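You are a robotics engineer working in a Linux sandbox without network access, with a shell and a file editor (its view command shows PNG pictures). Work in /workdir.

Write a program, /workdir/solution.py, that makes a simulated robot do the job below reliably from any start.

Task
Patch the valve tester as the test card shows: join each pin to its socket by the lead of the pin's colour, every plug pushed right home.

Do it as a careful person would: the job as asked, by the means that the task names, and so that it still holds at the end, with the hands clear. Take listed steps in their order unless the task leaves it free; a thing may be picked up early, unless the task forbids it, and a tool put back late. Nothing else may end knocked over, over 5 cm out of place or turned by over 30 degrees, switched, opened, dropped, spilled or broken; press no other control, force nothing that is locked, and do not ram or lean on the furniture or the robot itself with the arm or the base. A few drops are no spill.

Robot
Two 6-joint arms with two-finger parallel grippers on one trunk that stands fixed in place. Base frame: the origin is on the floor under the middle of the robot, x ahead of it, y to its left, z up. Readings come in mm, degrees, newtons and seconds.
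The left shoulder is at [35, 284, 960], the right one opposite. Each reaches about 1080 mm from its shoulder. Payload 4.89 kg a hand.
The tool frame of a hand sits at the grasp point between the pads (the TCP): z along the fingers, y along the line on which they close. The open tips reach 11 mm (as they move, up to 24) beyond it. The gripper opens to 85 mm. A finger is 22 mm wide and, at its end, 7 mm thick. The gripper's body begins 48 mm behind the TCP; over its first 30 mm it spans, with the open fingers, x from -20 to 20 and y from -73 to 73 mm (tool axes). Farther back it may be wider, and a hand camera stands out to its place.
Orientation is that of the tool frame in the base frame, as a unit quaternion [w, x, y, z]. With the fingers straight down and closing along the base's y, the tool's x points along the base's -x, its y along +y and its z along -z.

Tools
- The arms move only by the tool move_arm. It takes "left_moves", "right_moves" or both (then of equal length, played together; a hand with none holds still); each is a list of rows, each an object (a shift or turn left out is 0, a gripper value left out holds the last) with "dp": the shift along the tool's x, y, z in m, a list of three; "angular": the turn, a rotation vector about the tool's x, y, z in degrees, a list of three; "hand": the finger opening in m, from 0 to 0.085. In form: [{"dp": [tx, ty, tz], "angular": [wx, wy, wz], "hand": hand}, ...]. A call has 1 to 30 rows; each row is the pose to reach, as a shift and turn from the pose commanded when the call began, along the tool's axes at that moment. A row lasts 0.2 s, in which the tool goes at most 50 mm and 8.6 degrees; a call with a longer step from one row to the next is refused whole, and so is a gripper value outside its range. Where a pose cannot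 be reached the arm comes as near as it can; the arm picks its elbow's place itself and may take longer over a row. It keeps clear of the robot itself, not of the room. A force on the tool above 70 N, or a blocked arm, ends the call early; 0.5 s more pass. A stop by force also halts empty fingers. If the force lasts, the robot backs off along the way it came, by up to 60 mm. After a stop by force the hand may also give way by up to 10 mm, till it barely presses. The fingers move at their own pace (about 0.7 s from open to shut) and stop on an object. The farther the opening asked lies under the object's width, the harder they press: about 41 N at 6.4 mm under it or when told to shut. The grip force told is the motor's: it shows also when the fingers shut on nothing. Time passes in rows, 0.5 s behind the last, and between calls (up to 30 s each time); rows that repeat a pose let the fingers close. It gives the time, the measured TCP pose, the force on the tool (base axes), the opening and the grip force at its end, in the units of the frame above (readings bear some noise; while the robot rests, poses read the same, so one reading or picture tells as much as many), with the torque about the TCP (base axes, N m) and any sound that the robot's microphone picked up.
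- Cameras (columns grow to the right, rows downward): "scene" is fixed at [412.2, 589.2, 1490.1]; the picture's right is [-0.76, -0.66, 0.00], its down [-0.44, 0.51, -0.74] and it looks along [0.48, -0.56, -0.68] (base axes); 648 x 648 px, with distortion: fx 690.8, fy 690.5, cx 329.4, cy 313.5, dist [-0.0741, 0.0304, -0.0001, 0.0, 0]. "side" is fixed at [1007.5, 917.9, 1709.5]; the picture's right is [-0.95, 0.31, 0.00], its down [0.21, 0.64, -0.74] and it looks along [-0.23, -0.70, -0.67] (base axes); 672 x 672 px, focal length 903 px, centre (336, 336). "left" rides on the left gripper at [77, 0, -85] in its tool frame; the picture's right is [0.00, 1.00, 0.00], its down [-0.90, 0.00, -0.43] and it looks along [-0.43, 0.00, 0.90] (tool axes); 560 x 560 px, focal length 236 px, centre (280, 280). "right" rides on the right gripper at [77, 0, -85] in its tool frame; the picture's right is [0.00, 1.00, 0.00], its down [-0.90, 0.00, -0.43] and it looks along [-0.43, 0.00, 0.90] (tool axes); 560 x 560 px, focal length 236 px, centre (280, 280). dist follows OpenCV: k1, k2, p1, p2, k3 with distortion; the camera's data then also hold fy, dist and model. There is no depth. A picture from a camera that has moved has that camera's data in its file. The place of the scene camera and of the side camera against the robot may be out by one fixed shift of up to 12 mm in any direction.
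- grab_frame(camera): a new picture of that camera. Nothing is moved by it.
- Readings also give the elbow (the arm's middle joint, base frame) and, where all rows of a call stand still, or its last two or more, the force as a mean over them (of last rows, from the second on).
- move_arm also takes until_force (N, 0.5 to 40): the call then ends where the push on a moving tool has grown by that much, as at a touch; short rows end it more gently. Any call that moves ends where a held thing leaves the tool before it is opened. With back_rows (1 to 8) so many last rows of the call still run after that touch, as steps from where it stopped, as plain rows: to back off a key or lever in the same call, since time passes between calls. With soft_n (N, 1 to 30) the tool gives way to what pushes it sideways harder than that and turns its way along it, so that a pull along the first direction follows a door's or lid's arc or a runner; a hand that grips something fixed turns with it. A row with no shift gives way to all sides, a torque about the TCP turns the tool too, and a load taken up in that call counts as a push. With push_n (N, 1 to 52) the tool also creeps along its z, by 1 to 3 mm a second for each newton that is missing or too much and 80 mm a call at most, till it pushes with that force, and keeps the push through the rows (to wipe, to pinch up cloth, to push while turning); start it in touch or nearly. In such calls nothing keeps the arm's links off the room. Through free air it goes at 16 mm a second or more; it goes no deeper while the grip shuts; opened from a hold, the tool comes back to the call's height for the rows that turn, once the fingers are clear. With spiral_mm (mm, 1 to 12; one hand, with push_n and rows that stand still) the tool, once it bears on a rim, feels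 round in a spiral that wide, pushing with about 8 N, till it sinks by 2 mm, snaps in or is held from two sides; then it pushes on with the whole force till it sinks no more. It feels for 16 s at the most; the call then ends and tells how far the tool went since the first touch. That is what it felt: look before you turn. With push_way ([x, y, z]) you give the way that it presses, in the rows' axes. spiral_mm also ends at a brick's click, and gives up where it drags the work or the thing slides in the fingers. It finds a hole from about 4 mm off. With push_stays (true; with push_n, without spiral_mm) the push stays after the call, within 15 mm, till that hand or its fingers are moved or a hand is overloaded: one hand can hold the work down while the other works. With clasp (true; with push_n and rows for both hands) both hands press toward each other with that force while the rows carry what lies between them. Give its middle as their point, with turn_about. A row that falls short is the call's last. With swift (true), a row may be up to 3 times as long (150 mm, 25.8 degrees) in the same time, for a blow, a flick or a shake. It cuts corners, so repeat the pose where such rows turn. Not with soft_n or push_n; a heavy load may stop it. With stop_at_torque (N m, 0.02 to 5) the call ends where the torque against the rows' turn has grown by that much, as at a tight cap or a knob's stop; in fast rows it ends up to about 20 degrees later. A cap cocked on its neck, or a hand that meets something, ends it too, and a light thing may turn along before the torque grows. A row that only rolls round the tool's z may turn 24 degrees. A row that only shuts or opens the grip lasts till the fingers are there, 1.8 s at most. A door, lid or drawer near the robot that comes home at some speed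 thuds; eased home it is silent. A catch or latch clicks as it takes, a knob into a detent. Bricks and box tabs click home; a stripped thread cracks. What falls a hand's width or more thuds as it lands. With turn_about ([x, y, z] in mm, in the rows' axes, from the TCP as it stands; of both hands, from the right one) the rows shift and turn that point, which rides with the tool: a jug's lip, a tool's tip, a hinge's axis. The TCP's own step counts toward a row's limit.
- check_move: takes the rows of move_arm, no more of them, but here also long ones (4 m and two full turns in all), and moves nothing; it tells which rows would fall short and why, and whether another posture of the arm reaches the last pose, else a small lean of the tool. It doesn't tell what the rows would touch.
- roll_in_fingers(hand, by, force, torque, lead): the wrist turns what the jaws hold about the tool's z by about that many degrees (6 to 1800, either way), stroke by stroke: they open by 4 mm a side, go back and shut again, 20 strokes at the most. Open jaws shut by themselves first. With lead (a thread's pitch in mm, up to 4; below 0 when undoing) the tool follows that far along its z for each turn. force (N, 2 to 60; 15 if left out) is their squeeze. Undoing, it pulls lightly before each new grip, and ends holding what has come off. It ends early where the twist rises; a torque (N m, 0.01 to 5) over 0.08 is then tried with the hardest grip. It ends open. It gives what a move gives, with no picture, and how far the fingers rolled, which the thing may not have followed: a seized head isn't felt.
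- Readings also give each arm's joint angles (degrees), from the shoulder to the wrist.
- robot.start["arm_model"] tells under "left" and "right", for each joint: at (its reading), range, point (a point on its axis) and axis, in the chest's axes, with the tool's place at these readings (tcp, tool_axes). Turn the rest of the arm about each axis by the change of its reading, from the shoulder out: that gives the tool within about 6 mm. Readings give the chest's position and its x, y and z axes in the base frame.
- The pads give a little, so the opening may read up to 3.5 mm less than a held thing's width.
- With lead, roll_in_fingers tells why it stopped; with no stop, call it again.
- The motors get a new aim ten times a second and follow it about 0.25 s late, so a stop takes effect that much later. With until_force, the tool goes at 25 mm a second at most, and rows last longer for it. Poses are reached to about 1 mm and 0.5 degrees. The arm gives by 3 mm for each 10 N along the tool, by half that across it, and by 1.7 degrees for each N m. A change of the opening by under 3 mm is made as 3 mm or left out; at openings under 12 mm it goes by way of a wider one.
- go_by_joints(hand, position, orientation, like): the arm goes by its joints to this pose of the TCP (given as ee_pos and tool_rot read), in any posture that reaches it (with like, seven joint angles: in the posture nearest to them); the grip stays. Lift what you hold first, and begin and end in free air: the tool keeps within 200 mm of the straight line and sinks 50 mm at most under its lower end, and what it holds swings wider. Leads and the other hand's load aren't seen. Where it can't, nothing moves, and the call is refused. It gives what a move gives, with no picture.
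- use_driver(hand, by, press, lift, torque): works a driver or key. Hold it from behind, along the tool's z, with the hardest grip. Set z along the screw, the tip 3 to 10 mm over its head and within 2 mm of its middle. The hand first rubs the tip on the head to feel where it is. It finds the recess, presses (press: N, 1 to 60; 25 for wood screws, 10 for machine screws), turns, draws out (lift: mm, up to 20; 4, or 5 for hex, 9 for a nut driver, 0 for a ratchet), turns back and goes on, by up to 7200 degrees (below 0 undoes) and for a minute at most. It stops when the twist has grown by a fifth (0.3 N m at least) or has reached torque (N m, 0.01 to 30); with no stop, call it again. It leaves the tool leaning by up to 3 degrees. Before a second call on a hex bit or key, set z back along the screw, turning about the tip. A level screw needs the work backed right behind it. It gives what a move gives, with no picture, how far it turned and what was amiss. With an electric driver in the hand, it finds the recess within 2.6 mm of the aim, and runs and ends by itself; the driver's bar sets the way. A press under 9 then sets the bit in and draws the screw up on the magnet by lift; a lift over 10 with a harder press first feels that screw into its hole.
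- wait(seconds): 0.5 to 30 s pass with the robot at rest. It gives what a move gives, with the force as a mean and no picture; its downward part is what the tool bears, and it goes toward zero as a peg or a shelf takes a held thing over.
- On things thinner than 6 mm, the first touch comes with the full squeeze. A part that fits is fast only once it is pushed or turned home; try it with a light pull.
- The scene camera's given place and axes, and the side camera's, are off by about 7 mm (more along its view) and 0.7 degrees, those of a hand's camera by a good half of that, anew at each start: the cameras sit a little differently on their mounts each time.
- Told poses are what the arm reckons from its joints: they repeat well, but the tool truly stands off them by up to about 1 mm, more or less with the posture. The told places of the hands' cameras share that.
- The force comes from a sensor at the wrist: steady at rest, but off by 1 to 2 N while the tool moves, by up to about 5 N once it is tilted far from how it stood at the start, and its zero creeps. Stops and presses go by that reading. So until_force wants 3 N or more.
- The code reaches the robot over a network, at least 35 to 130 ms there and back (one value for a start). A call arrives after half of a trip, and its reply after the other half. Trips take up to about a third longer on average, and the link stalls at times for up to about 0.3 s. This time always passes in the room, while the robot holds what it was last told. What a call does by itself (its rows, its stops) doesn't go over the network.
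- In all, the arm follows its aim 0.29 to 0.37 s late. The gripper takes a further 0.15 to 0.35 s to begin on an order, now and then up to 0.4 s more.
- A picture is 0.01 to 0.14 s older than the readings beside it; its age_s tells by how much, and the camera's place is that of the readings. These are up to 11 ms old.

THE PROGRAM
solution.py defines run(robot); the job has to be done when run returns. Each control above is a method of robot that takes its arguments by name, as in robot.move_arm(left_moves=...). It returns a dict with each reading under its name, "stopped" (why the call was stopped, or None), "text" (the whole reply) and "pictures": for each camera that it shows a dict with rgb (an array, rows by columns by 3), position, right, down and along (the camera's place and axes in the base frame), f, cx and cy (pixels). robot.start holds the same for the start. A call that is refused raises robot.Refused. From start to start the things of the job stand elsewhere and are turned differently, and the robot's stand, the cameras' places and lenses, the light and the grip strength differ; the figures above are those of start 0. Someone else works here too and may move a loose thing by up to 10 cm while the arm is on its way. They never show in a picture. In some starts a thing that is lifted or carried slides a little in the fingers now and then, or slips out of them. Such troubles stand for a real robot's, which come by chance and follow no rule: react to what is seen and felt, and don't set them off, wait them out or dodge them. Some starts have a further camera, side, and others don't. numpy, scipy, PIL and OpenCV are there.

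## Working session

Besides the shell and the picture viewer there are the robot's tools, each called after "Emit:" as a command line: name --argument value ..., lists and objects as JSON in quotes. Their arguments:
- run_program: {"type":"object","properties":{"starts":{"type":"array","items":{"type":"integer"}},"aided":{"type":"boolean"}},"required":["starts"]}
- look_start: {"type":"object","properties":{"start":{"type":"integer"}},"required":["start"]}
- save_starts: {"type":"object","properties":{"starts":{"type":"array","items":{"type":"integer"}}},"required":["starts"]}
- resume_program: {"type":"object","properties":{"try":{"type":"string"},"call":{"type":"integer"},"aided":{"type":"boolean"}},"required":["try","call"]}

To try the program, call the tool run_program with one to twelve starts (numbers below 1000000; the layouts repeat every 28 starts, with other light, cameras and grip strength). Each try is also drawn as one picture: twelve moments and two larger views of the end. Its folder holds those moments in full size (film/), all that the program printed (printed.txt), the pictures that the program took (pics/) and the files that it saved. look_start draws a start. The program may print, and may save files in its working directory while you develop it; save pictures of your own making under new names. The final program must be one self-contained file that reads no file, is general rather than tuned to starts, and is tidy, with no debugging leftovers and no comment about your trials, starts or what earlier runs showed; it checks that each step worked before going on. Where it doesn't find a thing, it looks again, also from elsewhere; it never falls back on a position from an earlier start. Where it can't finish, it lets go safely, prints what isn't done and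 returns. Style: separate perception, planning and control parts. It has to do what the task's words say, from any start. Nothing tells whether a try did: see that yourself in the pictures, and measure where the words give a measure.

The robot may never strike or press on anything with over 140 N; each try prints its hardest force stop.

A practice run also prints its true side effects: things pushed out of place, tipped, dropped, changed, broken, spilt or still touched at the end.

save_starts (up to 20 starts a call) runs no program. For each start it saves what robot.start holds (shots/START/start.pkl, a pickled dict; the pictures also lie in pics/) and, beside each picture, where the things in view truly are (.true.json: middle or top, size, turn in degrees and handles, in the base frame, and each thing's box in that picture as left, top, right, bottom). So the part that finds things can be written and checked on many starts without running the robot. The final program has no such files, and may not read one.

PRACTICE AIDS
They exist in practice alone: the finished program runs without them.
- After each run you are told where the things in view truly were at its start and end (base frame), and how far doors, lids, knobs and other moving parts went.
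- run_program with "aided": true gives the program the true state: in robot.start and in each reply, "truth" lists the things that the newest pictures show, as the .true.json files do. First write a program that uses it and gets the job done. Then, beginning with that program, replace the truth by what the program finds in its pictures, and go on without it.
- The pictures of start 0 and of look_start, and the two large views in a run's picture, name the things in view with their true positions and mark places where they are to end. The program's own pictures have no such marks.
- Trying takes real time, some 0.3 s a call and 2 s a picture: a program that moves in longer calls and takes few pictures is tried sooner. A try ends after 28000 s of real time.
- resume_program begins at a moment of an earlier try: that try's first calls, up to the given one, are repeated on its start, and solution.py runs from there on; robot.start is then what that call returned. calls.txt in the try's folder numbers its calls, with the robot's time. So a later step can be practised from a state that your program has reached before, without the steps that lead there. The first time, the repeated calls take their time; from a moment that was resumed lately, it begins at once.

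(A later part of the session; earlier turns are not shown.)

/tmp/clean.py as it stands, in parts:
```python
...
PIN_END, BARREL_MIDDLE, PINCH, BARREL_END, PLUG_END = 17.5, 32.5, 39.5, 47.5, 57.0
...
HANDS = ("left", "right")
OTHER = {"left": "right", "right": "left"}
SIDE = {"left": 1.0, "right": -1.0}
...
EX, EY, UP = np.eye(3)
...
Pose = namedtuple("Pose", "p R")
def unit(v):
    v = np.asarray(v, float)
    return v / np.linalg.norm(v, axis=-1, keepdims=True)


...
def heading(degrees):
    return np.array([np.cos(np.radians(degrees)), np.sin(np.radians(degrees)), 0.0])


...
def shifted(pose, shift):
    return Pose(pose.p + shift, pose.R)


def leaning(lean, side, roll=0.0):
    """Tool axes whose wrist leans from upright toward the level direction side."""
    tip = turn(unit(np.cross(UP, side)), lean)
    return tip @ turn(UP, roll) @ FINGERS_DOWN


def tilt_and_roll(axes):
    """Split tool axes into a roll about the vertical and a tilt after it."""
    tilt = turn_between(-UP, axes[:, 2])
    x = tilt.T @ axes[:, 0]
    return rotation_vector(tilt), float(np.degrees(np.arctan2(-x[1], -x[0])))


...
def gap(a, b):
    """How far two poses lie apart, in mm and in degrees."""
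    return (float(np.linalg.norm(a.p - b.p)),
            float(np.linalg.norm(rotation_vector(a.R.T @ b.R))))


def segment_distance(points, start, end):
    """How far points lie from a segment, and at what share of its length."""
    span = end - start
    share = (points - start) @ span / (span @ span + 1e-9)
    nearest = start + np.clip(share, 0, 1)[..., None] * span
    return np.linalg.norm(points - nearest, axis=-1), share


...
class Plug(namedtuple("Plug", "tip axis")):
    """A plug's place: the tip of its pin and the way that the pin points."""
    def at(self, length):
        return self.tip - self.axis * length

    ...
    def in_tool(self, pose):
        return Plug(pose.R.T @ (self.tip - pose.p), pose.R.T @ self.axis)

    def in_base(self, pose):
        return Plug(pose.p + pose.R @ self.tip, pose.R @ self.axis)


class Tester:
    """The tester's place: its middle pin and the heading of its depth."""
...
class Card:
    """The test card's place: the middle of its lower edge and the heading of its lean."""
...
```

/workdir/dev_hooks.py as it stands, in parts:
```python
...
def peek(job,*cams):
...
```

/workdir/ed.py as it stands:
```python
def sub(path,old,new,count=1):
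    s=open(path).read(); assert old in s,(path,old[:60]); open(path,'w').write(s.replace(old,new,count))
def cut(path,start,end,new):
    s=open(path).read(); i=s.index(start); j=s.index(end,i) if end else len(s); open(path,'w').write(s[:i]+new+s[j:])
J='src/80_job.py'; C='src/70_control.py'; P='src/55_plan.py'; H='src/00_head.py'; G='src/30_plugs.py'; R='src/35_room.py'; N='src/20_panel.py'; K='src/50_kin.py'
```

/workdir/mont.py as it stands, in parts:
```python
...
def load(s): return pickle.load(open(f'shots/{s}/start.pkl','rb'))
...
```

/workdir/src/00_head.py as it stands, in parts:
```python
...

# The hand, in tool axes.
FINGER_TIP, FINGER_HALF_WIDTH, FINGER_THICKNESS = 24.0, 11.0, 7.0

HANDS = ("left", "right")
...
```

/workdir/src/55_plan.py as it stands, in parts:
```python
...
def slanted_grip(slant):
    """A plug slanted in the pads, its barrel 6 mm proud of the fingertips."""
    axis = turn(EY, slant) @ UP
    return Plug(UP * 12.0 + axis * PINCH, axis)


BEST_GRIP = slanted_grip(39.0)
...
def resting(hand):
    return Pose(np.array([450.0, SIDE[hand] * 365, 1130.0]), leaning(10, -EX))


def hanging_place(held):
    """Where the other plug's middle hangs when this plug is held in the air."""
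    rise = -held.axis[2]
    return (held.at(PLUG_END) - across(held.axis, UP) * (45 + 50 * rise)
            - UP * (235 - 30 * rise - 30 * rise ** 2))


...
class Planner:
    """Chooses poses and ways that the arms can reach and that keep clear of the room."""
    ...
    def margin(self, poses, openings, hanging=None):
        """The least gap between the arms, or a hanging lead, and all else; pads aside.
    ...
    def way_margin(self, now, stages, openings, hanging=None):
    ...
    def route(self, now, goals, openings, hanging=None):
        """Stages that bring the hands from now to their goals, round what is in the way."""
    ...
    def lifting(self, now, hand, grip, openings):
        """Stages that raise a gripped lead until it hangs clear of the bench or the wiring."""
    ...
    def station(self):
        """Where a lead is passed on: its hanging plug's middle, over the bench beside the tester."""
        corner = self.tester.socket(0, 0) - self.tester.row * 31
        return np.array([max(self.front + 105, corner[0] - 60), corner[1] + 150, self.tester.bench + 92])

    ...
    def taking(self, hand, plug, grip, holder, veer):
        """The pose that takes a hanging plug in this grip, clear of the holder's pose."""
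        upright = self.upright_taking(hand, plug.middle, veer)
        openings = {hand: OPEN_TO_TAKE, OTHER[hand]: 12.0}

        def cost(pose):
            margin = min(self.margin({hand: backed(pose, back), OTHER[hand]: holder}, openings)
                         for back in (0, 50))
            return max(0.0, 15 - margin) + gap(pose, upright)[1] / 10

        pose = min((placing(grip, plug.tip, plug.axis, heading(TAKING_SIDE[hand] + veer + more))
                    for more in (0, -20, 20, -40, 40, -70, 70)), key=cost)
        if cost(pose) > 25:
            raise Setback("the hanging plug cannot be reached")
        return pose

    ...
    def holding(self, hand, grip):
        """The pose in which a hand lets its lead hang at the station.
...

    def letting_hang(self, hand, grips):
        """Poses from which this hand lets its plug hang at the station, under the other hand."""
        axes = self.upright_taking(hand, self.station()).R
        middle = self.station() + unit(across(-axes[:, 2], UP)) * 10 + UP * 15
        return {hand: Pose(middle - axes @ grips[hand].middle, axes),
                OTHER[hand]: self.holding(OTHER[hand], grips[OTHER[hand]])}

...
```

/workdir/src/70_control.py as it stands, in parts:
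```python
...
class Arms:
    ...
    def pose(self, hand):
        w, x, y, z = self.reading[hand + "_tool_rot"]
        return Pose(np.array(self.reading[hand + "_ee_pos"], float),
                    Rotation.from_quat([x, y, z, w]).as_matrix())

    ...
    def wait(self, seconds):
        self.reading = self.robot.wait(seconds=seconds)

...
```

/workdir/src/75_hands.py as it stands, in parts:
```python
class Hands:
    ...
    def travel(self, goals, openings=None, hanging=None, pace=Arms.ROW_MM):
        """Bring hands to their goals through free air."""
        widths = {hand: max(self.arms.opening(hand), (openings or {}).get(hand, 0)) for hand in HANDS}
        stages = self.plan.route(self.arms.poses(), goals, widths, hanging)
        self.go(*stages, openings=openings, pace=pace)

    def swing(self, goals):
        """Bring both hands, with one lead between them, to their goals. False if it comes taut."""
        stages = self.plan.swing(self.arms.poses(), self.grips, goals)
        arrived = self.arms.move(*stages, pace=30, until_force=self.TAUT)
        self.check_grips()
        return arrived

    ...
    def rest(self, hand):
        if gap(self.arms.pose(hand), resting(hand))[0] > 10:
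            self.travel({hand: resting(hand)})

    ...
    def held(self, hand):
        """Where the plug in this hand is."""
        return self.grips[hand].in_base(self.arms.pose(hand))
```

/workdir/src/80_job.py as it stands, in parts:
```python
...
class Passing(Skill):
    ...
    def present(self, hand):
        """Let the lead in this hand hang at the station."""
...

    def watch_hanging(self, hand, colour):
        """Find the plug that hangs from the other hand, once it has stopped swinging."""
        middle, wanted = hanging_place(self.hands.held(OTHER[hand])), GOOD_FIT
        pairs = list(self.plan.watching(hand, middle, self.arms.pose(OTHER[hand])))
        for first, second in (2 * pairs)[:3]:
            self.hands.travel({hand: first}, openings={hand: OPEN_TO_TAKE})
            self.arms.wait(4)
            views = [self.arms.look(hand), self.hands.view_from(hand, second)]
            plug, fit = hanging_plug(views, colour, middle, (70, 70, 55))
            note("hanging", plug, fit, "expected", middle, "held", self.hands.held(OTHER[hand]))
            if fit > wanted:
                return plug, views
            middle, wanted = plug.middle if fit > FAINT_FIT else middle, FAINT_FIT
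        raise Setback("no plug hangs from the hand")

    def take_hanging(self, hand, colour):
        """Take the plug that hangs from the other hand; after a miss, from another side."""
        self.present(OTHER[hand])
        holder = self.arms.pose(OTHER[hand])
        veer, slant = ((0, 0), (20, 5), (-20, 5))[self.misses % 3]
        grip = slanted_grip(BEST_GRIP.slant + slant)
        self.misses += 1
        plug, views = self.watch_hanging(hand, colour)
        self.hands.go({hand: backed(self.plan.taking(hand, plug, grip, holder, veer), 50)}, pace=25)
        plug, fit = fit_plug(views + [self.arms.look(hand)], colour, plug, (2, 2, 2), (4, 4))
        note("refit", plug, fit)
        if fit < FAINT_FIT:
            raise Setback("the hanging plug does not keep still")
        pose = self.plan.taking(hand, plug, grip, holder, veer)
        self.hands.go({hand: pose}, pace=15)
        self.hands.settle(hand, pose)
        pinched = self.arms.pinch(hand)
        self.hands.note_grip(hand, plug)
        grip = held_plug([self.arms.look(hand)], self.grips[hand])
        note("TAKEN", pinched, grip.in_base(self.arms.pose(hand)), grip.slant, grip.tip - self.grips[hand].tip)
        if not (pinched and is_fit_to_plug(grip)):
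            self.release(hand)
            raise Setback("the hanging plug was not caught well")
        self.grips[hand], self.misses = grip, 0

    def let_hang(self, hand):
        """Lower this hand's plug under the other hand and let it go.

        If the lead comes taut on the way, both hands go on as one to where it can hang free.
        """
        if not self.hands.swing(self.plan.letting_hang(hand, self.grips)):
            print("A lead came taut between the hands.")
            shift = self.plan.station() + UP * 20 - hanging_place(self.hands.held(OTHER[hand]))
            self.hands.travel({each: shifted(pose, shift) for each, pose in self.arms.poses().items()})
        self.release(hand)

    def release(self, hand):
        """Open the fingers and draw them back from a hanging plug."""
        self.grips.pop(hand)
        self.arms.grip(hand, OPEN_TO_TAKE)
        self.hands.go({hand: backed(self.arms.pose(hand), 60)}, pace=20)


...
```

View /workdir/v/a.png

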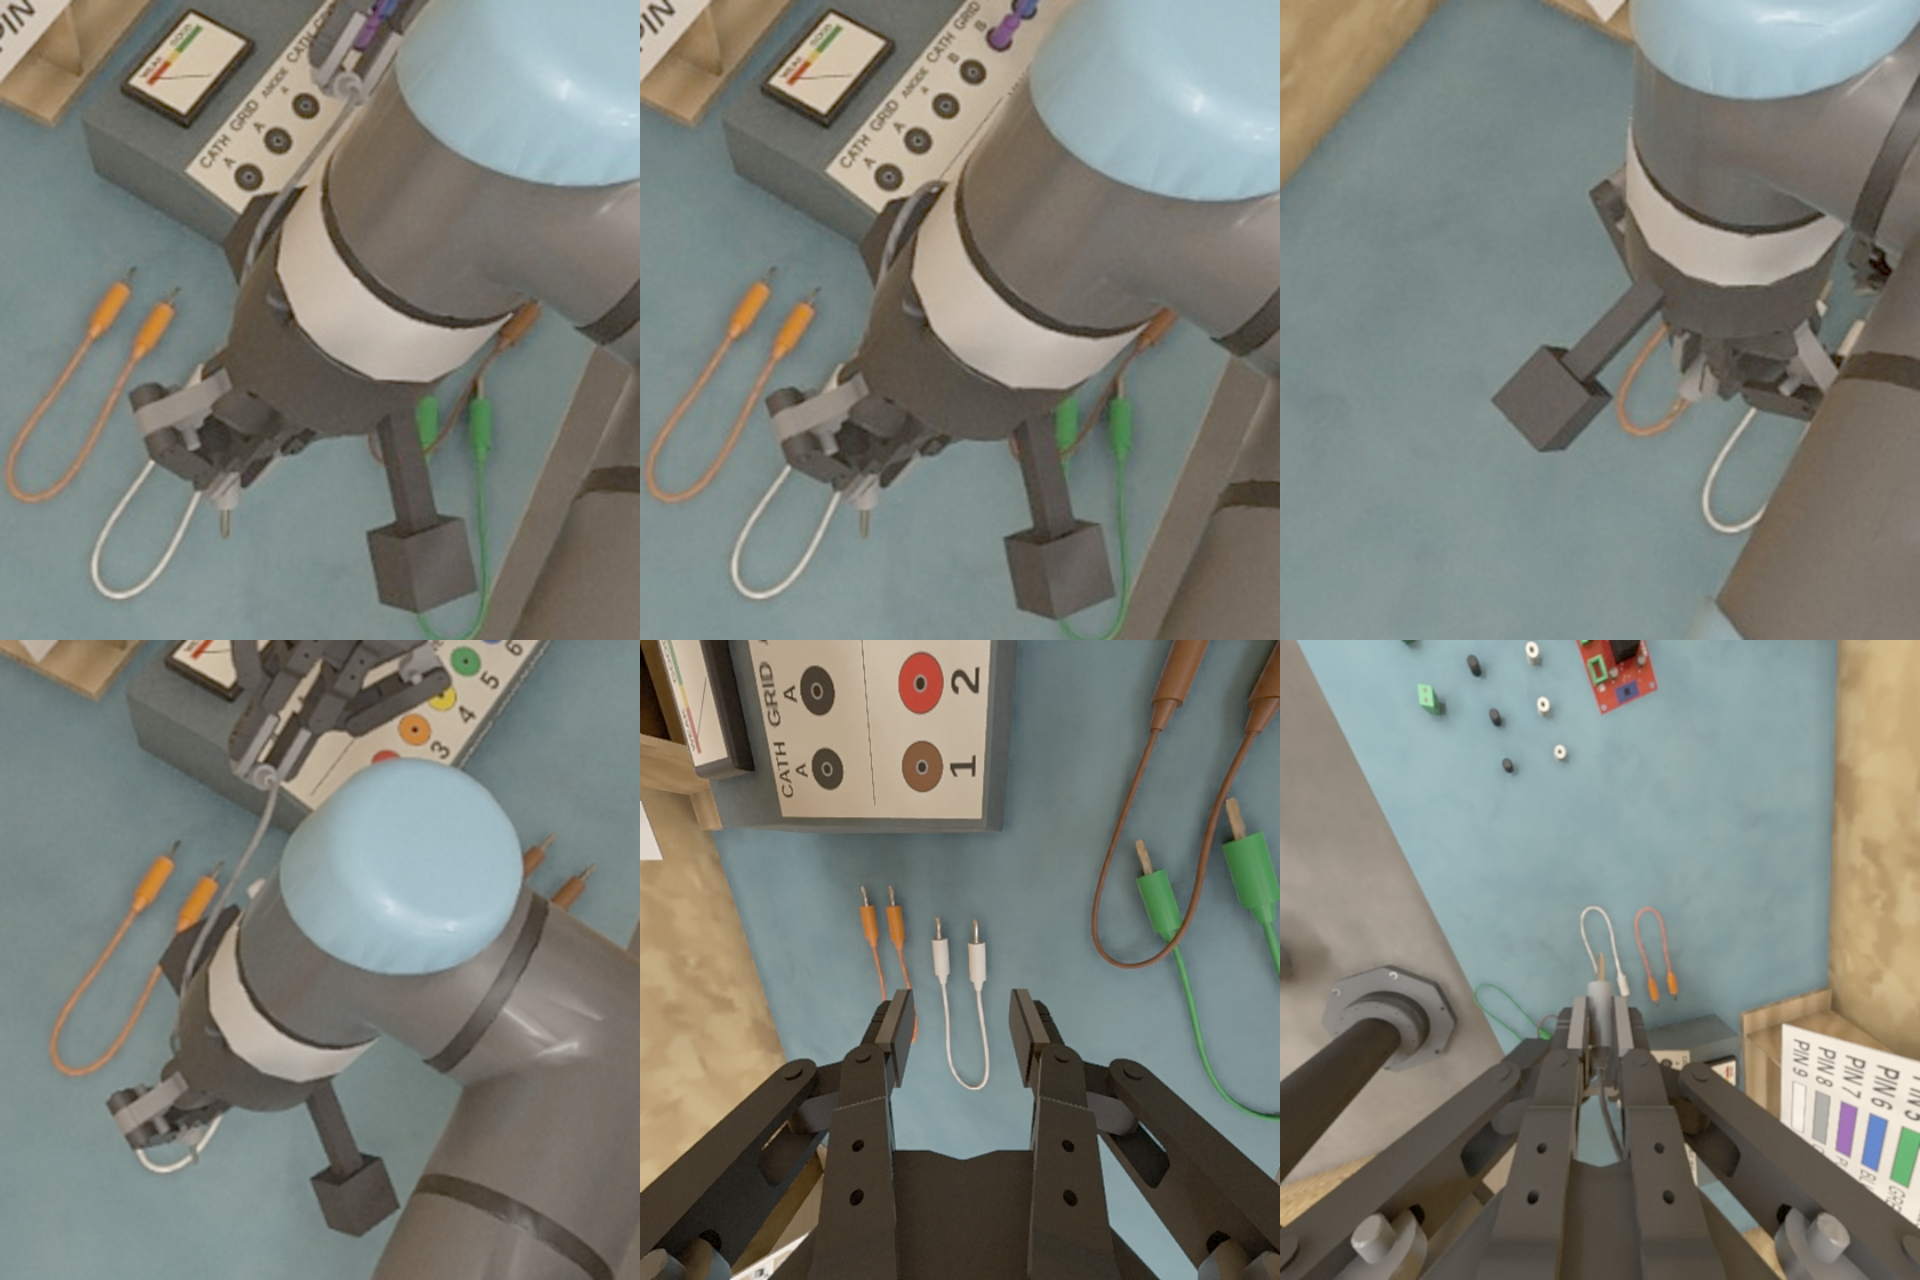

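```bash
cd /workdir && sed -n 1,20p src/55_plan.py; sed -n 36,72p src/55_plan.py; grep -n "def hand_balls" -B14 -A16 src/50_kin.py; cat dev.py; grep -n "GOOD_FIT\b.*=\|FAINT_FIT.*=" src/*.py | head -3; grep -n "    def lifting" -A22 src/55_plan.py;  grep -n "    def lowering" -A16 src/55_plan.py; grep -n "    def margin" -A22 src/55_plan.py
```

```text
OPEN_WIDE, OPEN_TO_TAKE, OPEN_TO_AIM, OPEN_TO_PICK = 85.0, 45.0, 38.0, 26.0
OPEN_AT_PANEL, LOOSE, SHUT = 23.0, 16.0, 0.0

# The side from which each hand comes to a hanging plug, and those from which it looks first.
TAKING_SIDE = {"left": 158.0, "right": 245.0}
WATCHING_SIDES = {"left": (210.0, 155.0), "right": (175.0, 230.0)}

# A plug is carried HIGH over the wiring, comes down a GATE outside its row and goes in LOW.
# So it pushes the other leads aside, and never dives through one of their loops.
HIGH, LOW, GATE = 165.0, 16.0, 40.0
LEAST_MARGIN = 4.0

# The awkwardness of a way that cannot be taken, and of one by another pin.
NO_WAY, DETOUR = 99.0, 8.0

# Where a pin is tried round its socket's middle: toward the wrist and aside, in mm.
DABS = np.array([(0, 0), (1.8, 0), (-1.8, 0), (3.6, 0), (-3.6, 0), (0.9, 1.4), (-0.9, -1.4),
                 (0.9, -1.4), (-0.9, 1.4), (5.4, 0), (-5.4, 0)])



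def placing(grip, tip, axis, side):
    """The pose that puts a held plug at tip, along axis, with the wrist leaning toward side."""
    axes = frame(axis, side) @ frame(grip.axis, EX).T
    return Pose(tip - axes @ grip.tip, axes)


def plugging(tester, grip, mark, azimuth, height, out=0.0):
    """The pose with the pin's tip this high over a socket and so far outside its row.

    azimuth turns the hand's lean leftward from the front.
    """
    tip = tester.socket(*mark) + tester.normal * height + tester.uphill * (out if mark[0] else -out)
    return placing(grip, tip, -tester.normal, turn(tester.normal, -azimuth) @ -tester.uphill)


def backed(pose, distance):
    return shifted(pose, -pose.R[:, 2] * distance)


def looking(target, distance, lean, side, roll):
    """A pose from which the hand's camera sees target clear of the fingers."""
    axes = leaning(lean, heading(side), roll)
    return Pose(target - axes @ (unit([-0.3, 0, 0.95]) * distance + [77, 0, -85]), axes)


def resting(hand):
    return Pose(np.array([450.0, SIDE[hand] * 365, 1130.0]), leaning(10, -EX))


def hanging_place(held):
    """Where the other plug's middle hangs when this plug is held in the air."""
    rise = -held.axis[2]
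    return (held.at(PLUG_END) - across(held.axis, UP) * (45 + 50 * rise)
            - UP * (235 - 30 * rise - 30 * rise ** 2))


43-    def strain(self, joints):
44-        """By how many degrees the joints overstep their limits."""
45-        return float(np.max([self.limits[0] - joints, joints - self.limits[1], np.zeros(6)]))
46-
47-    def balls(self, joints):
48-        """Balls (x, y, z, radius) that cover the forearm and the wrist."""
49-        tool, points, _ = self.forward(joints)
50-        elbow, first, second, flange = points[2:6]
51-        third = flange - tool.R[:, 2] * 100
52-        centres = [elbow + (first - elbow) * share for share in (0, 0.25, 0.5, 0.75)]
53-        centres += [first, (first + second) / 2, second, (second + third) / 2, third]
54-        return np.column_stack([centres, [70, 52, 48, 48, 66, 46, 64, 46, 58]])
55-
56-
57:def hand_balls(pose, opening):
58-    """Balls (x, y, z, radius) that cover a hand and its camera; the first four are the pads."""
59-    half, tip = opening / 2, finger_tip(opening)
60-    balls = [(x, side * (half + 3.5), tip - 6, 7) for x in (-6, 6) for side in (-1, 1)]
61-    for side in (-1, 1):
62-        balls += [(0, side * (half + 4), tip - 24, 12), (0, side * (half + 7), tip - 46, 17),
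63-                  (0, side * (half / 2 + 30), -52, 24)]
64-    balls += [(0, 0, -72, 36), (0, 0, -105, 42), (-40, 0, -100, 25), (52, 0, -105, 18),
65-              (82, 0, -96, 23), (0, 0, -150, 43), (0, 0, -195, 44)]
66-    balls = np.array(balls, float)
67-    return np.column_stack([pose.p + balls[:, :3] @ pose.R.T, balls[:, 3]])
68-
69-
70-def balls_gap(a, b):
71-    apart = np.linalg.norm(a[:, None, :3] - b[None, :, :3], axis=2)
72-    return float(np.min(apart - a[:, 3:] - b[:, 3]))
73-
import glob,pickle,time,os,sys,json,re
exec(''.join(open(f).read() for f in sorted(glob.glob('/workdir/src/[0-9]*.py'))))
np.set_printoptions(precision=1, suppress=True, linewidth=200)
def V(f,mount=None,pal=None):
    if not os.path.exists(f): f=sorted(glob.glob(f))[0]
    d=pickle.load(open(f,'rb')); d['rgb']=cv2.imdecode(d['rgb'],1)[:,:,::-1]
    if pal is None and d.get('palette'):
        P=Palette.__new__(Palette); P.__dict__.update(d['palette']); pal={d['hand']:P}
    v=View(d['hand'],d,Pose(*d['tool']),d['opening'],d['mount'] if mount is None else mount[d['hand']],pal and pal[d['hand']]); v.name=os.path.basename(f)[:-4]; v.d=d; return v
def bgr(a): return np.ascontiguousarray(np.clip(a,0,255).astype(np.uint8)[:,:,::-1])
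def tile(ims,cols,out):
    h=max(i.shape[0] for i in ims); w=max(i.shape[1] for i in ims)
    ims=[cv2.copyMakeBorder(i if i.ndim==3 else cv2.cvtColor(i,cv2.COLOR_GRAY2BGR),0,h-i.shape[0],0,w-i.shape[1],0) for i in ims]
    while len(ims)%cols: ims.append(ims[0]*0)
    cv2.imwrite(out,np.vstack([np.hstack(ims[i:i+cols]) for i in range(0,len(ims),cols)]))
def calib(run):
    o,y,m=pickle.load(open(run+'/calib.pkl','rb'))[:3]; return Tester(o,y),m
def draw(im,v,plug,col=(0,255,255),k=1,off=(0,0)):
    side=unit(np.cross(plug.axis,plug.middle-v.position))
    pts=[plug.at(s)+side*t for s,t in [(0,0),(17.5,0),(17.5,6),(47.5,6),(47.5,-6),(17.5,-6),(17.5,0)]]
    cv2.polylines(im,[np.round(((v.project(np.array(pts))-off+0.5)*k-0.5)*16).astype(np.int32)],False,col,1,cv2.LINE_AA,4)
def truth(s):
    out={}
    for f in glob.glob(f'/workdir/shots/{s%28}/pics/*.true.json'):
        for t in json.load(open(f))['things']:
            if t['name'].endswith('plug'): out[tuple(t['centre'])]=t
    return list(out.values())
src/30_plugs.py:99:GOOD_FIT, FAIR_FIT, FAINT_FIT = 0.53, 0.45, 0.36
309:    def lifting(self, now, hand, grip, openings):
310-        """Stages that raise a gripped lead until it hangs clear of the bench or the wiring."""
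311-        pose = now[hand]
312-        lowest = hanging_place(grip.in_base(pose)) - UP * BARREL_MIDDLE
313-        depth, place, _ = self.tester.local(lowest)
314-        over_tester = abs(place) < TESTER_HALF_WIDTH + 10 and depth > TESTER_FRONT - 10
315-        rise = self.tester.bench + (210 if over_tester else 45) - lowest[2]
316-        if rise < 25:
317-            return []
318-        ways = [[{hand: shifted(pose, -EX * back * 0.7 + UP * rise * 0.2)},
319-                 {hand: Pose(pose.p - EX * back + UP * rise, turn(EY, -back / 6) @ pose.R)}]
320-                for back in (0, 40, 80, 120, 160)]
321-        return max(ways, key=lambda way: min(self.way_margin(now, way, openings), 8))
322-
323-    # --- passing a hanging plug from hand to hand
324-
325-    def station(self):
326-        """Where a lead is passed on: its hanging plug's middle, over the bench beside the tester."""
327-        corner = self.tester.socket(0, 0) - self.tester.row * 31
328-        return np.array([max(self.front + 105, corner[0] - 60), corner[1] + 150, self.tester.bench + 92])
329-
330-    def upright_taking(self, hand, middle, veer=0.0):
331-        """The pose that takes a plug which hangs straight down."""
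496:    def lowering(self, poses, grips):
497-        """Poses that bring held plugs straight down, as near to what lies under them as the arms can go."""
498-        while True:
499-            lower = {hand: shifted(pose, -UP * 8) if hand in grips else pose for hand, pose in poses.items()}
500-            ends = [grips[hand].in_base(lower[hand]).at(length) for hand in grips for length in (0, PLUG_END)]
501-            if self.distance(np.array(ends)).min() < 8 or self.margin(lower, dict.fromkeys(HANDS, 40.0)) < 0:
502-                return {hand: poses[hand] for hand in grips}
503-            poses = lower
504-
505-
120:    def margin(self, poses, openings, hanging=None):
121-        """The least gap between the arms, or a hanging lead, and all else; pads aside.
122-
123-        It is below 0 for poses that the arms cannot take.
124-        """
125-        bodies, gaps = [], []
126-        for hand, pose in poses.items():
127-            model = self.models[hand]
128-            joints = model.solve(pose)
129-            if joints is None:
130-                return -999.0
131-            body = np.vstack([hand_balls(pose, openings[hand]), model.balls(joints)])
132-            bodies.append(body)
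133-            gaps.append(np.min(self.distance(body[4:, :3]) - body[4:, 3]))
134-            if model.strain(joints):
135-                gaps.append(-2 * model.strain(joints))
136-        if len(bodies) == 2:
137-            gaps.append(balls_gap(*bodies) - 10)
138-        if hanging:
139-            hand, grip = hanging
140-            gaps.append(self.hanging_margin(grip.in_base(poses[hand])))
141-        return float(min(gaps))
142-
```

```bash
cd /workdir && cat > t60.py <<'EOF'
from dev import *
# where the holder's cord end lies in the taker's tool frame, just after each take
rows={'left':[],'right':[]}
for log in sorted(glob.glob('runs/01[3-9]_*/log.txt')+glob.glob('runs/025*/log.txt')):
    d=os.path.dirname(log); L=open(log).read().split('\n')
    for i,l in enumerate(L):
        if l.startswith('TAKEN True'):
            name=L[i-1].split()[-1]; f=d+'/'+name+'.pkl'
            if not os.path.exists(f): continue
            s=pickle.load(open(f,'rb')); h=s['hand']
            if OTHER[h] not in s['grips']: continue
            tool=Pose(*s['tool']); held=Plug(*s['grips'][OTHER[h]]).in_base(Pose(*s['other']))
            e=held.in_tool(tool); ax=Plug(*s['grips'][h]).in_base(tool).axis
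            sw=[x for x in L[i+1:i+4] if ' swing ' in x or 'let_hang' in x]
            first=Plug(*s['grips'][OTHER[h]]).slant>60 or Plug(*s['grips'][OTHER[h]]).slant<20
            rows[h].append((e.at(PLUG_END),e.at(PLUG_END+45),first,f,ax,np.degrees(np.arctan2(-tool.R[1,2],-tool.R[0,2]))%360))
for h,r in rows.items():
    for first in (True,False):
        q=[x for x in r if x[2]==first]; a=np.array([np.r_[x[0],x[1],x[5]] for x in q])
        print(h,'first' if first else 'second',len(q)); print(np.percentile(a,[0,2,10,50,90,98,100],axis=0))
EOF
python t60.py
```

```text
left first 4
[[-161.9  -59.  -153.3 -156.4  -34.7 -177.5  153.2]
 [-161.5  -59.  -151.2 -155.9  -34.7 -176.2  153.2]
 [-159.8  -58.7 -142.9 -153.9  -34.3 -171.   153.3]
 [-154.3  -56.4 -117.9 -147.7  -31.5 -155.   154.8]
 [-123.7   10.5 -117.  -106.5   39.9 -154.   182.4]
 [-113.2   32.9 -117.   -92.5   63.8 -153.9  191.4]
 [-110.6   38.6 -117.   -89.    69.7 -153.9  193.6]]
left second 5
[[-183.5  -37.1 -116.1 -182.   -30.6 -160.   154.5]
 [-183.3  -36.5 -113.4 -181.8  -30.  -157.2  154.6]
 [-182.7  -34.3 -102.6 -181.   -27.6 -146.3  155.1]
 [-178.9  -29.1  -79.7 -178.1  -22.3 -124.1  156.3]
 [-162.3   -2.7  -73.3 -156.1    8.1 -117.2  163.2]
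 [-157.4   -2.1  -70.9 -149.8    8.6 -114.6  163.4]
 [-156.1   -1.9  -70.4 -148.2    8.7 -113.9  163.4]]
right first 5
[[-188.4   13.9 -124.8 -167.4    9.3 -150.6  242.4]
 [-188.1   13.9 -123.2 -167.2    9.3 -150.3  242.4]
 [-186.6   14.2 -116.9 -166.6    9.3 -149.   242.4]
 [-182.4   18.2 -103.3 -164.7   10.3 -144.7  246.4]
 [-181.1   24.6 -100.4 -157.2   21.8 -142.1  248.3]
 [-180.8   28.   -99.6 -153.6   25.4 -141.4  249. ]
 [-180.8   28.8  -99.5 -152.7   26.3 -141.3  249.2]]
right second 4
[[-190.7   -9.1  -65.2 -195.7  -10.9 -110.1  242.8]
 [-190.6   -9.1  -65.1 -195.5  -10.9 -109.9  242.8]
 [-190.2   -9.   -64.3 -194.9  -10.7 -109.2  242.8]
 [-183.6    4.7  -59.7 -186.4    5.5 -104.4  246.5]
 [-165.    54.6  -50.9 -166.9   61.9  -95.1  256.3]
 [-160.4   67.1  -48.8 -162.5   75.9  -92.8  258.5]
 [-159.3   70.2  -48.2 -161.4   79.4  -92.2  259. ]]
```

```bash
cd /workdir && cat > t61.py <<'EOF'
from dev import *
def tool_of(j):
    c=json.load(open(j)); Rc=np.column_stack([c['right'],c['down'],c['along']])
    Rt=np.column_stack([[0,1,0],unit([-0.9,0,-0.43]),unit([-0.43,0,0.9])]); R=Rc@Rt.T
    return Pose(np.array(c['position'])-R@[77,0,-85],R)
def clear(tool,holder):
    return segment_distance(tool.p+tool.R@[-40,0,-100],tool.p,holder.p)[0], tool.R.T@(holder.p-tool.p)
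print('fail',clear(tool_of('runs/027_start1055/pics/273_left.json'),tool_of('runs/027_start1055/pics/274_right.json')))
for log in sorted(glob.glob('runs/0*/log.txt')):
    d=os.path.dirname(log); L=open(log).read().split('\n'); out=[]
    for i,l in enumerate(L):
        if l.startswith('TAKEN True'):
            f=d+'/'+L[i-1].split()[-1]+'.pkl'
            if not os.path.exists(f): continue
            s=pickle.load(open(f,'rb')); c,e=clear(Pose(*s['tool']),Pose(*s['other']))
            out.append('%s%d/%d'%(s['hand'][0],c,e[1]))
    if out: print(d[5:],' '.join(out))
EOF
python t61.py | tail -50
```

```text
fail (np.float64(29.941555149135798), array([-122.1,    5.9, -157.1]))
025_start1055 l70/-84 r87/-7 r67/26 l63/-44 l32/16 r91/71 r77/35 l75/-10 l69/-83 r86/-7 r75/20 l80/-37 l70/-80 r83/19 r76/25 l81/-12 r74/20 l79/-36
029_start1055 r98/36
```

```bash
cd /workdir && python - <<'EOF' && python clean.py /tmp/x.py
from ed import *
sub(H,'''# The hand, in tool axes.
FINGER_TIP, FINGER_HALF_WIDTH, FINGER_THICKNESS = 24.0, 11.0, 7.0
''','''# The hand, in tool axes. A block stands out from the gripper's back, and a cord can catch on it.
FINGER_TIP, FINGER_HALF_WIDTH, FINGER_THICKNESS = 24.0, 11.0, 7.0
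HAND_BLOCK = (-40.0, 0.0, -100.0)
''')
sub(K,'(-40, 0, -100, 25)','(*HAND_BLOCK, 25)')
sub(P,'''        """The pose that takes a hanging plug in this grip, clear of the holder's pose."""''','''        """The pose that takes a hanging plug in this grip, clear of its cord and of the holder's pose."""''')
sub(P,'''            return max(0.0, 15 - margin) + gap(pose, upright)[1] / 10
''','''            from_cord, _ = segment_distance(pose.p + pose.R @ HAND_BLOCK, pose.p, holder.p)
            return max(0.0, 15 - margin) + max(0.0, 55 - from_cord) / 4 + gap(pose, upright)[1] / 10
''')
sub(P,'''    def letting_hang(self, hand, grips):''','''    def tipping(self, hand, grip):
        """A pose over the station with the gripper's back turned down, so that a cord on it falls off."""
        poses = []
        for lean, side, roll in product((50, 62, 75), (0, 25, 50, 75), (105, 135, 160)):
            axes = leaning(lean, heading(180 + side * SIDE[hand]), -roll * SIDE[hand])
            place = hanging_place(grip.in_base(Pose(np.zeros(3), axes)))
            poses.append(Pose(self.station() + UP * 40 - place, axes))
        return max(poses, key=lambda pose: pose.R[2, 0] + min(self.margin({hand: pose}, {hand: 12.0}) - 20, 0))

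    def letting_hang(self, hand, grips):''')
sub(J,'''    def watch_hanging(self, hand, colour):''','''    def tip_over(self, hand):
        """Tip this hand over for a moment, in case its lead is draped on it."""
        self.present(hand)
        self.hands.rest(OTHER[hand])
        grip = self.grips[hand]
        self.hands.travel({hand: self.plan.tipping(hand, grip)}, hanging=(hand, grip), pace=30)
        self.arms.wait(2)
        peek(self, "scene")

    def watch_hanging(self, hand, colour):''')
sub(J,'''        self.present(OTHER[hand])
        holder = self.arms.pose(OTHER[hand])
        veer, slant = ((0, 0), (20, 5), (-20, 5))[self.misses % 3]
        grip = slanted_grip(BEST_GRIP.slant + slant)
        self.misses += 1
''','''        veer, slant = ((0, 0), (20, 5), (-20, 5))[self.misses % 3]
        grip = slanted_grip(BEST_GRIP.slant + slant)
        self.misses += 1
        if self.misses % 3 == 0:
            self.tip_over(OTHER[hand])
        self.present(OTHER[hand])
        holder = self.arms.pose(OTHER[hand])
''')
sub(J,'''        if not self.hands.swing(self.plan.letting_hang(hand, self.grips)):
            print("A lead came taut between the hands.")
            shift = self.plan.station() + UP * 20 - hanging_place(self.hands.held(OTHER[hand]))
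            self.hands.travel({each: shifted(pose, shift) for each, pose in self.arms.poses().items()})
        self.release(hand)
''','''        if self.hands.swing(self.plan.letting_hang(hand, self.grips)):
            return self.release(hand)
        print("A lead came taut between the hands.")
        shift = self.plan.station() + UP * 20 - hanging_place(self.hands.held(OTHER[hand]))
        self.hands.travel({each: shifted(pose, shift) for each, pose in self.arms.poses().items()})
        self.release(hand)
        self.tip_over(OTHER[hand])
''')
EOF
cat > t62.py <<'EOF'
from dev import *
start=pickle.load(open(sorted(glob.glob('shots/*/start.pkl'))[0],'rb'))
ax=np.array([.94,0,.342]); G={'best':BEST_GRIP,'pick':Plug(np.array([-3.4,0,21.5])+ax*BARREL_MIDDLE,ax)}
ax=np.array([.96,0,-.29]); G['pick2']=Plug(np.array([1.8,0,25.9])+ax*BARREL_MIDDLE,ax)
for o,yaw,front in (([828,-69.7,782.6],-6.5,652),([740,-27,782.5],5,602),([833,-184,782.5],8,652),([735,-95,782.5],7,602),([830,-14,782.5],-7.5,652),([756,-183,782.5],1,602)):
    P=Planner(start); P.tester=Tester(o,yaw); P.card=Card(np.array(o)+heading(yaw)*228+UP*60,yaw); P.front,P.wall=front,o[1]-570
    P.patched={'blue':((1,5),(0,5))}
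    for h in HANDS:
        for n,g in G.items():
            hold=P.holding(h,g); t=P.tipping(h,g); now={h:hold,OTHER[h]:resting(OTHER[h])}; W=dict.fromkeys(HANDS,45.); W[h]=12.
            try:
                way=P.route(now,{h:t},W,(h,g)); m=P.way_margin(now,way,W,(h,g))
                now2={**now,h:t}; lift=P.lifting(now2,h,g,W); back=P.route(now2,{h:hold},W,(h,g)); m2=P.way_margin(now2,back,W,(h,g))
                print(o,h,n,'down %.2f'%t.R[2,0],t.p,tilt_and_roll(t.R),len(way),'%.0f'%m,len(lift),len(back),'%.0f'%m2)
            except Setback as e: print(o,h,n,e)
EOF
python t62.py
```

```text
unused def run
2334 lines; longest 111 1 []
[828, -69.7, 782.6] left best down 0.96 [ 806.   265.4 1124.5] (array([ 57.5, -48.2,   0. ]), -135.0) 1 47 0 1 44
[828, -69.7, 782.6] left pick down 0.97 [ 786.   242.8 1140.5] (array([ 72.4, -19.4,   0. ]), -105.00000000000001) 1 41 0 1 41
[828, -69.7, 782.6] left pick2 down 0.97 [ 780.2  221.  1136.6] (array([ 72.4, -19.4,   0. ]), -105.00000000000001) 1 41 0 1 41
[828, -69.7, 782.6] right best down 0.91 [ 815.1  236.8 1123.7] (array([ -0., -75.,   0.]), 160.0) 1 47 0 1 45
[828, -69.7, 782.6] right pick down 0.91 [ 784.4  235.  1139.9] (array([ -0., -75.,   0.]), 160.0) 1 45 0 1 44
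[828, -69.7, 782.6] right pick2 down 0.91 [ 760.4  239.6 1136.9] (array([ -0., -75.,   0.]), 160.0) 1 30 0 1 43
[740, -27, 782.5] left best down 0.96 [ 726.1  308.6 1124.4] (array([ 57.5, -48.2,   0. ]), -135.0) 1 47 0 1 44
[740, -27, 782.5] left pick down 0.96 [ 706.8  285.  1140.3] (array([ 57.5, -48.2,   0. ]), -135.0) 1 41 0 1 41
[740, -27, 782.5] left pick2 down 0.97 [ 700.2  264.2 1136.5] (array([ 72.4, -19.4,   0. ]), -105.00000000000001) 1 41 0 1 41
[740, -27, 782.5] right best there is no free way for the arms
[740, -27, 782.5] right pick there is no free way for the arms
[740, -27, 782.5] right pick2 there is no free way for the arms
[833, -184, 782.5] left best down 0.97 [ 764.   157.4 1124.5] (array([ 72.4, -19.4,   0. ]), -105.00000000000001) 1 47 0 1 44
[833, -184, 782.5] left pick down 0.97 [ 756.1  128.  1140.4] (array([ 72.4, -19.4,   0. ]), -105.00000000000001) 1 41 0 1 41
[833, -184, 782.5] left pick2 down 0.96 [ 741.3  110.4 1136.5] (array([ 57.5, -48.2,   0. ]), -135.0) 1 42 0 1 42
[833, -184, 782.5] right best down 0.96 [ 782.5  122.1 1124.4] (array([-31.7, -68. ,   0. ]), 160.0) 1 46 0 1 44
[833, -184, 782.5] right pick down 0.96 [ 755.   135.2 1140.3] (array([-31.7, -68. ,   0. ]), 160.0) 1 38 0 1 38
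[833, -184, 782.5] right pick2 down 0.96 [ 734.   143.8 1136.5] (array([-31.7, -68. ,   0. ]), 160.0) 1 24 0 1 43
[735, -95, 782.5] left best down 0.97 [ 714.   246.8 1124.5] (array([ 72.4, -19.4,   0. ]), -105.00000000000001) 1 47 0 1 44
[735, -95, 782.5] left pick down 0.97 [ 706.1  217.4 1140.4] (array([ 72.4, -19.4,   0. ]), -105.00000000000001) 1 41 0 1 41
[735, -95, 782.5] left pick2 down 0.97 [ 700.2  195.5 1136.5] (array([ 72.4, -19.4,   0. ]), -105.00000000000001) 1 41 0 1 41
[735, -95, 782.5] right best there is no free way for the arms
[735, -95, 782.5] right pick there is no free way for the arms
[735, -95, 782.5] right pick2 there is no free way for the arms
[830, -14, 782.5] left best down 0.96 [ 810.9  320.8 1124.4] (array([ 57.5, -48.2,   0. ]), -135.0) 1 47 0 1 44
[830, -14, 782.5] left pick down 0.96 [ 791.6  297.2 1140.3] (array([ 57.5, -48.2,   0. ]), -135.0) 1 41 0 1 41
[830, -14, 782.5] left pick2 down 0.96 [ 776.1  280.6 1136.5] (array([ 57.5, -48.2,   0. ]), -135.0) 1 42 0 1 42
[830, -14, 782.5] right best there is no free way for the arms
[830, -14, 782.5] right pick down 0.25 [ 795.7  241.8 1120.8] (array([ -0., -75.,   0.]), 105.00000000000001) 1 48 0 1 44
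[830, -14, 782.5] right pick2 down 0.25 [ 755.1  253.5 1127.4] (array([ -0., -75.,   0.]), 105.00000000000001) 1 15 0 1 44
[756, -183, 782.5] left best down 0.97 [ 714.   160.  1124.5] (array([ 72.4, -19.4,   0. ]), -105.00000000000001) 1 47 0 1 44
[756, -183, 782.5] left pick down 0.97 [ 706.1  130.6 1140.4] (array([ 72.4, -19.4,   0. ]), -105.00000000000001) 1 41 0 1 41
[756, -183, 782.5] left pick2 down 0.97 [ 700.2  108.8 1136.5] (array([ 72.4, -19.4,   0. ]), -105.00000000000001) 1 41 0 1 41
[756, -183, 782.5] right best down 0.96 [ 732.5  124.7 1124.4] (array([-31.7, -68. ,   0. ]), 160.0) 1 36 0 1 45
[756, -183, 782.5] right pick down 0.96 [ 705.   137.8 1140.3] (array([-31.7, -68. ,   0. ]), 160.0) 1 12 0 1 40
[756, -183, 782.5] right pick2 there is no free way for the arms
```

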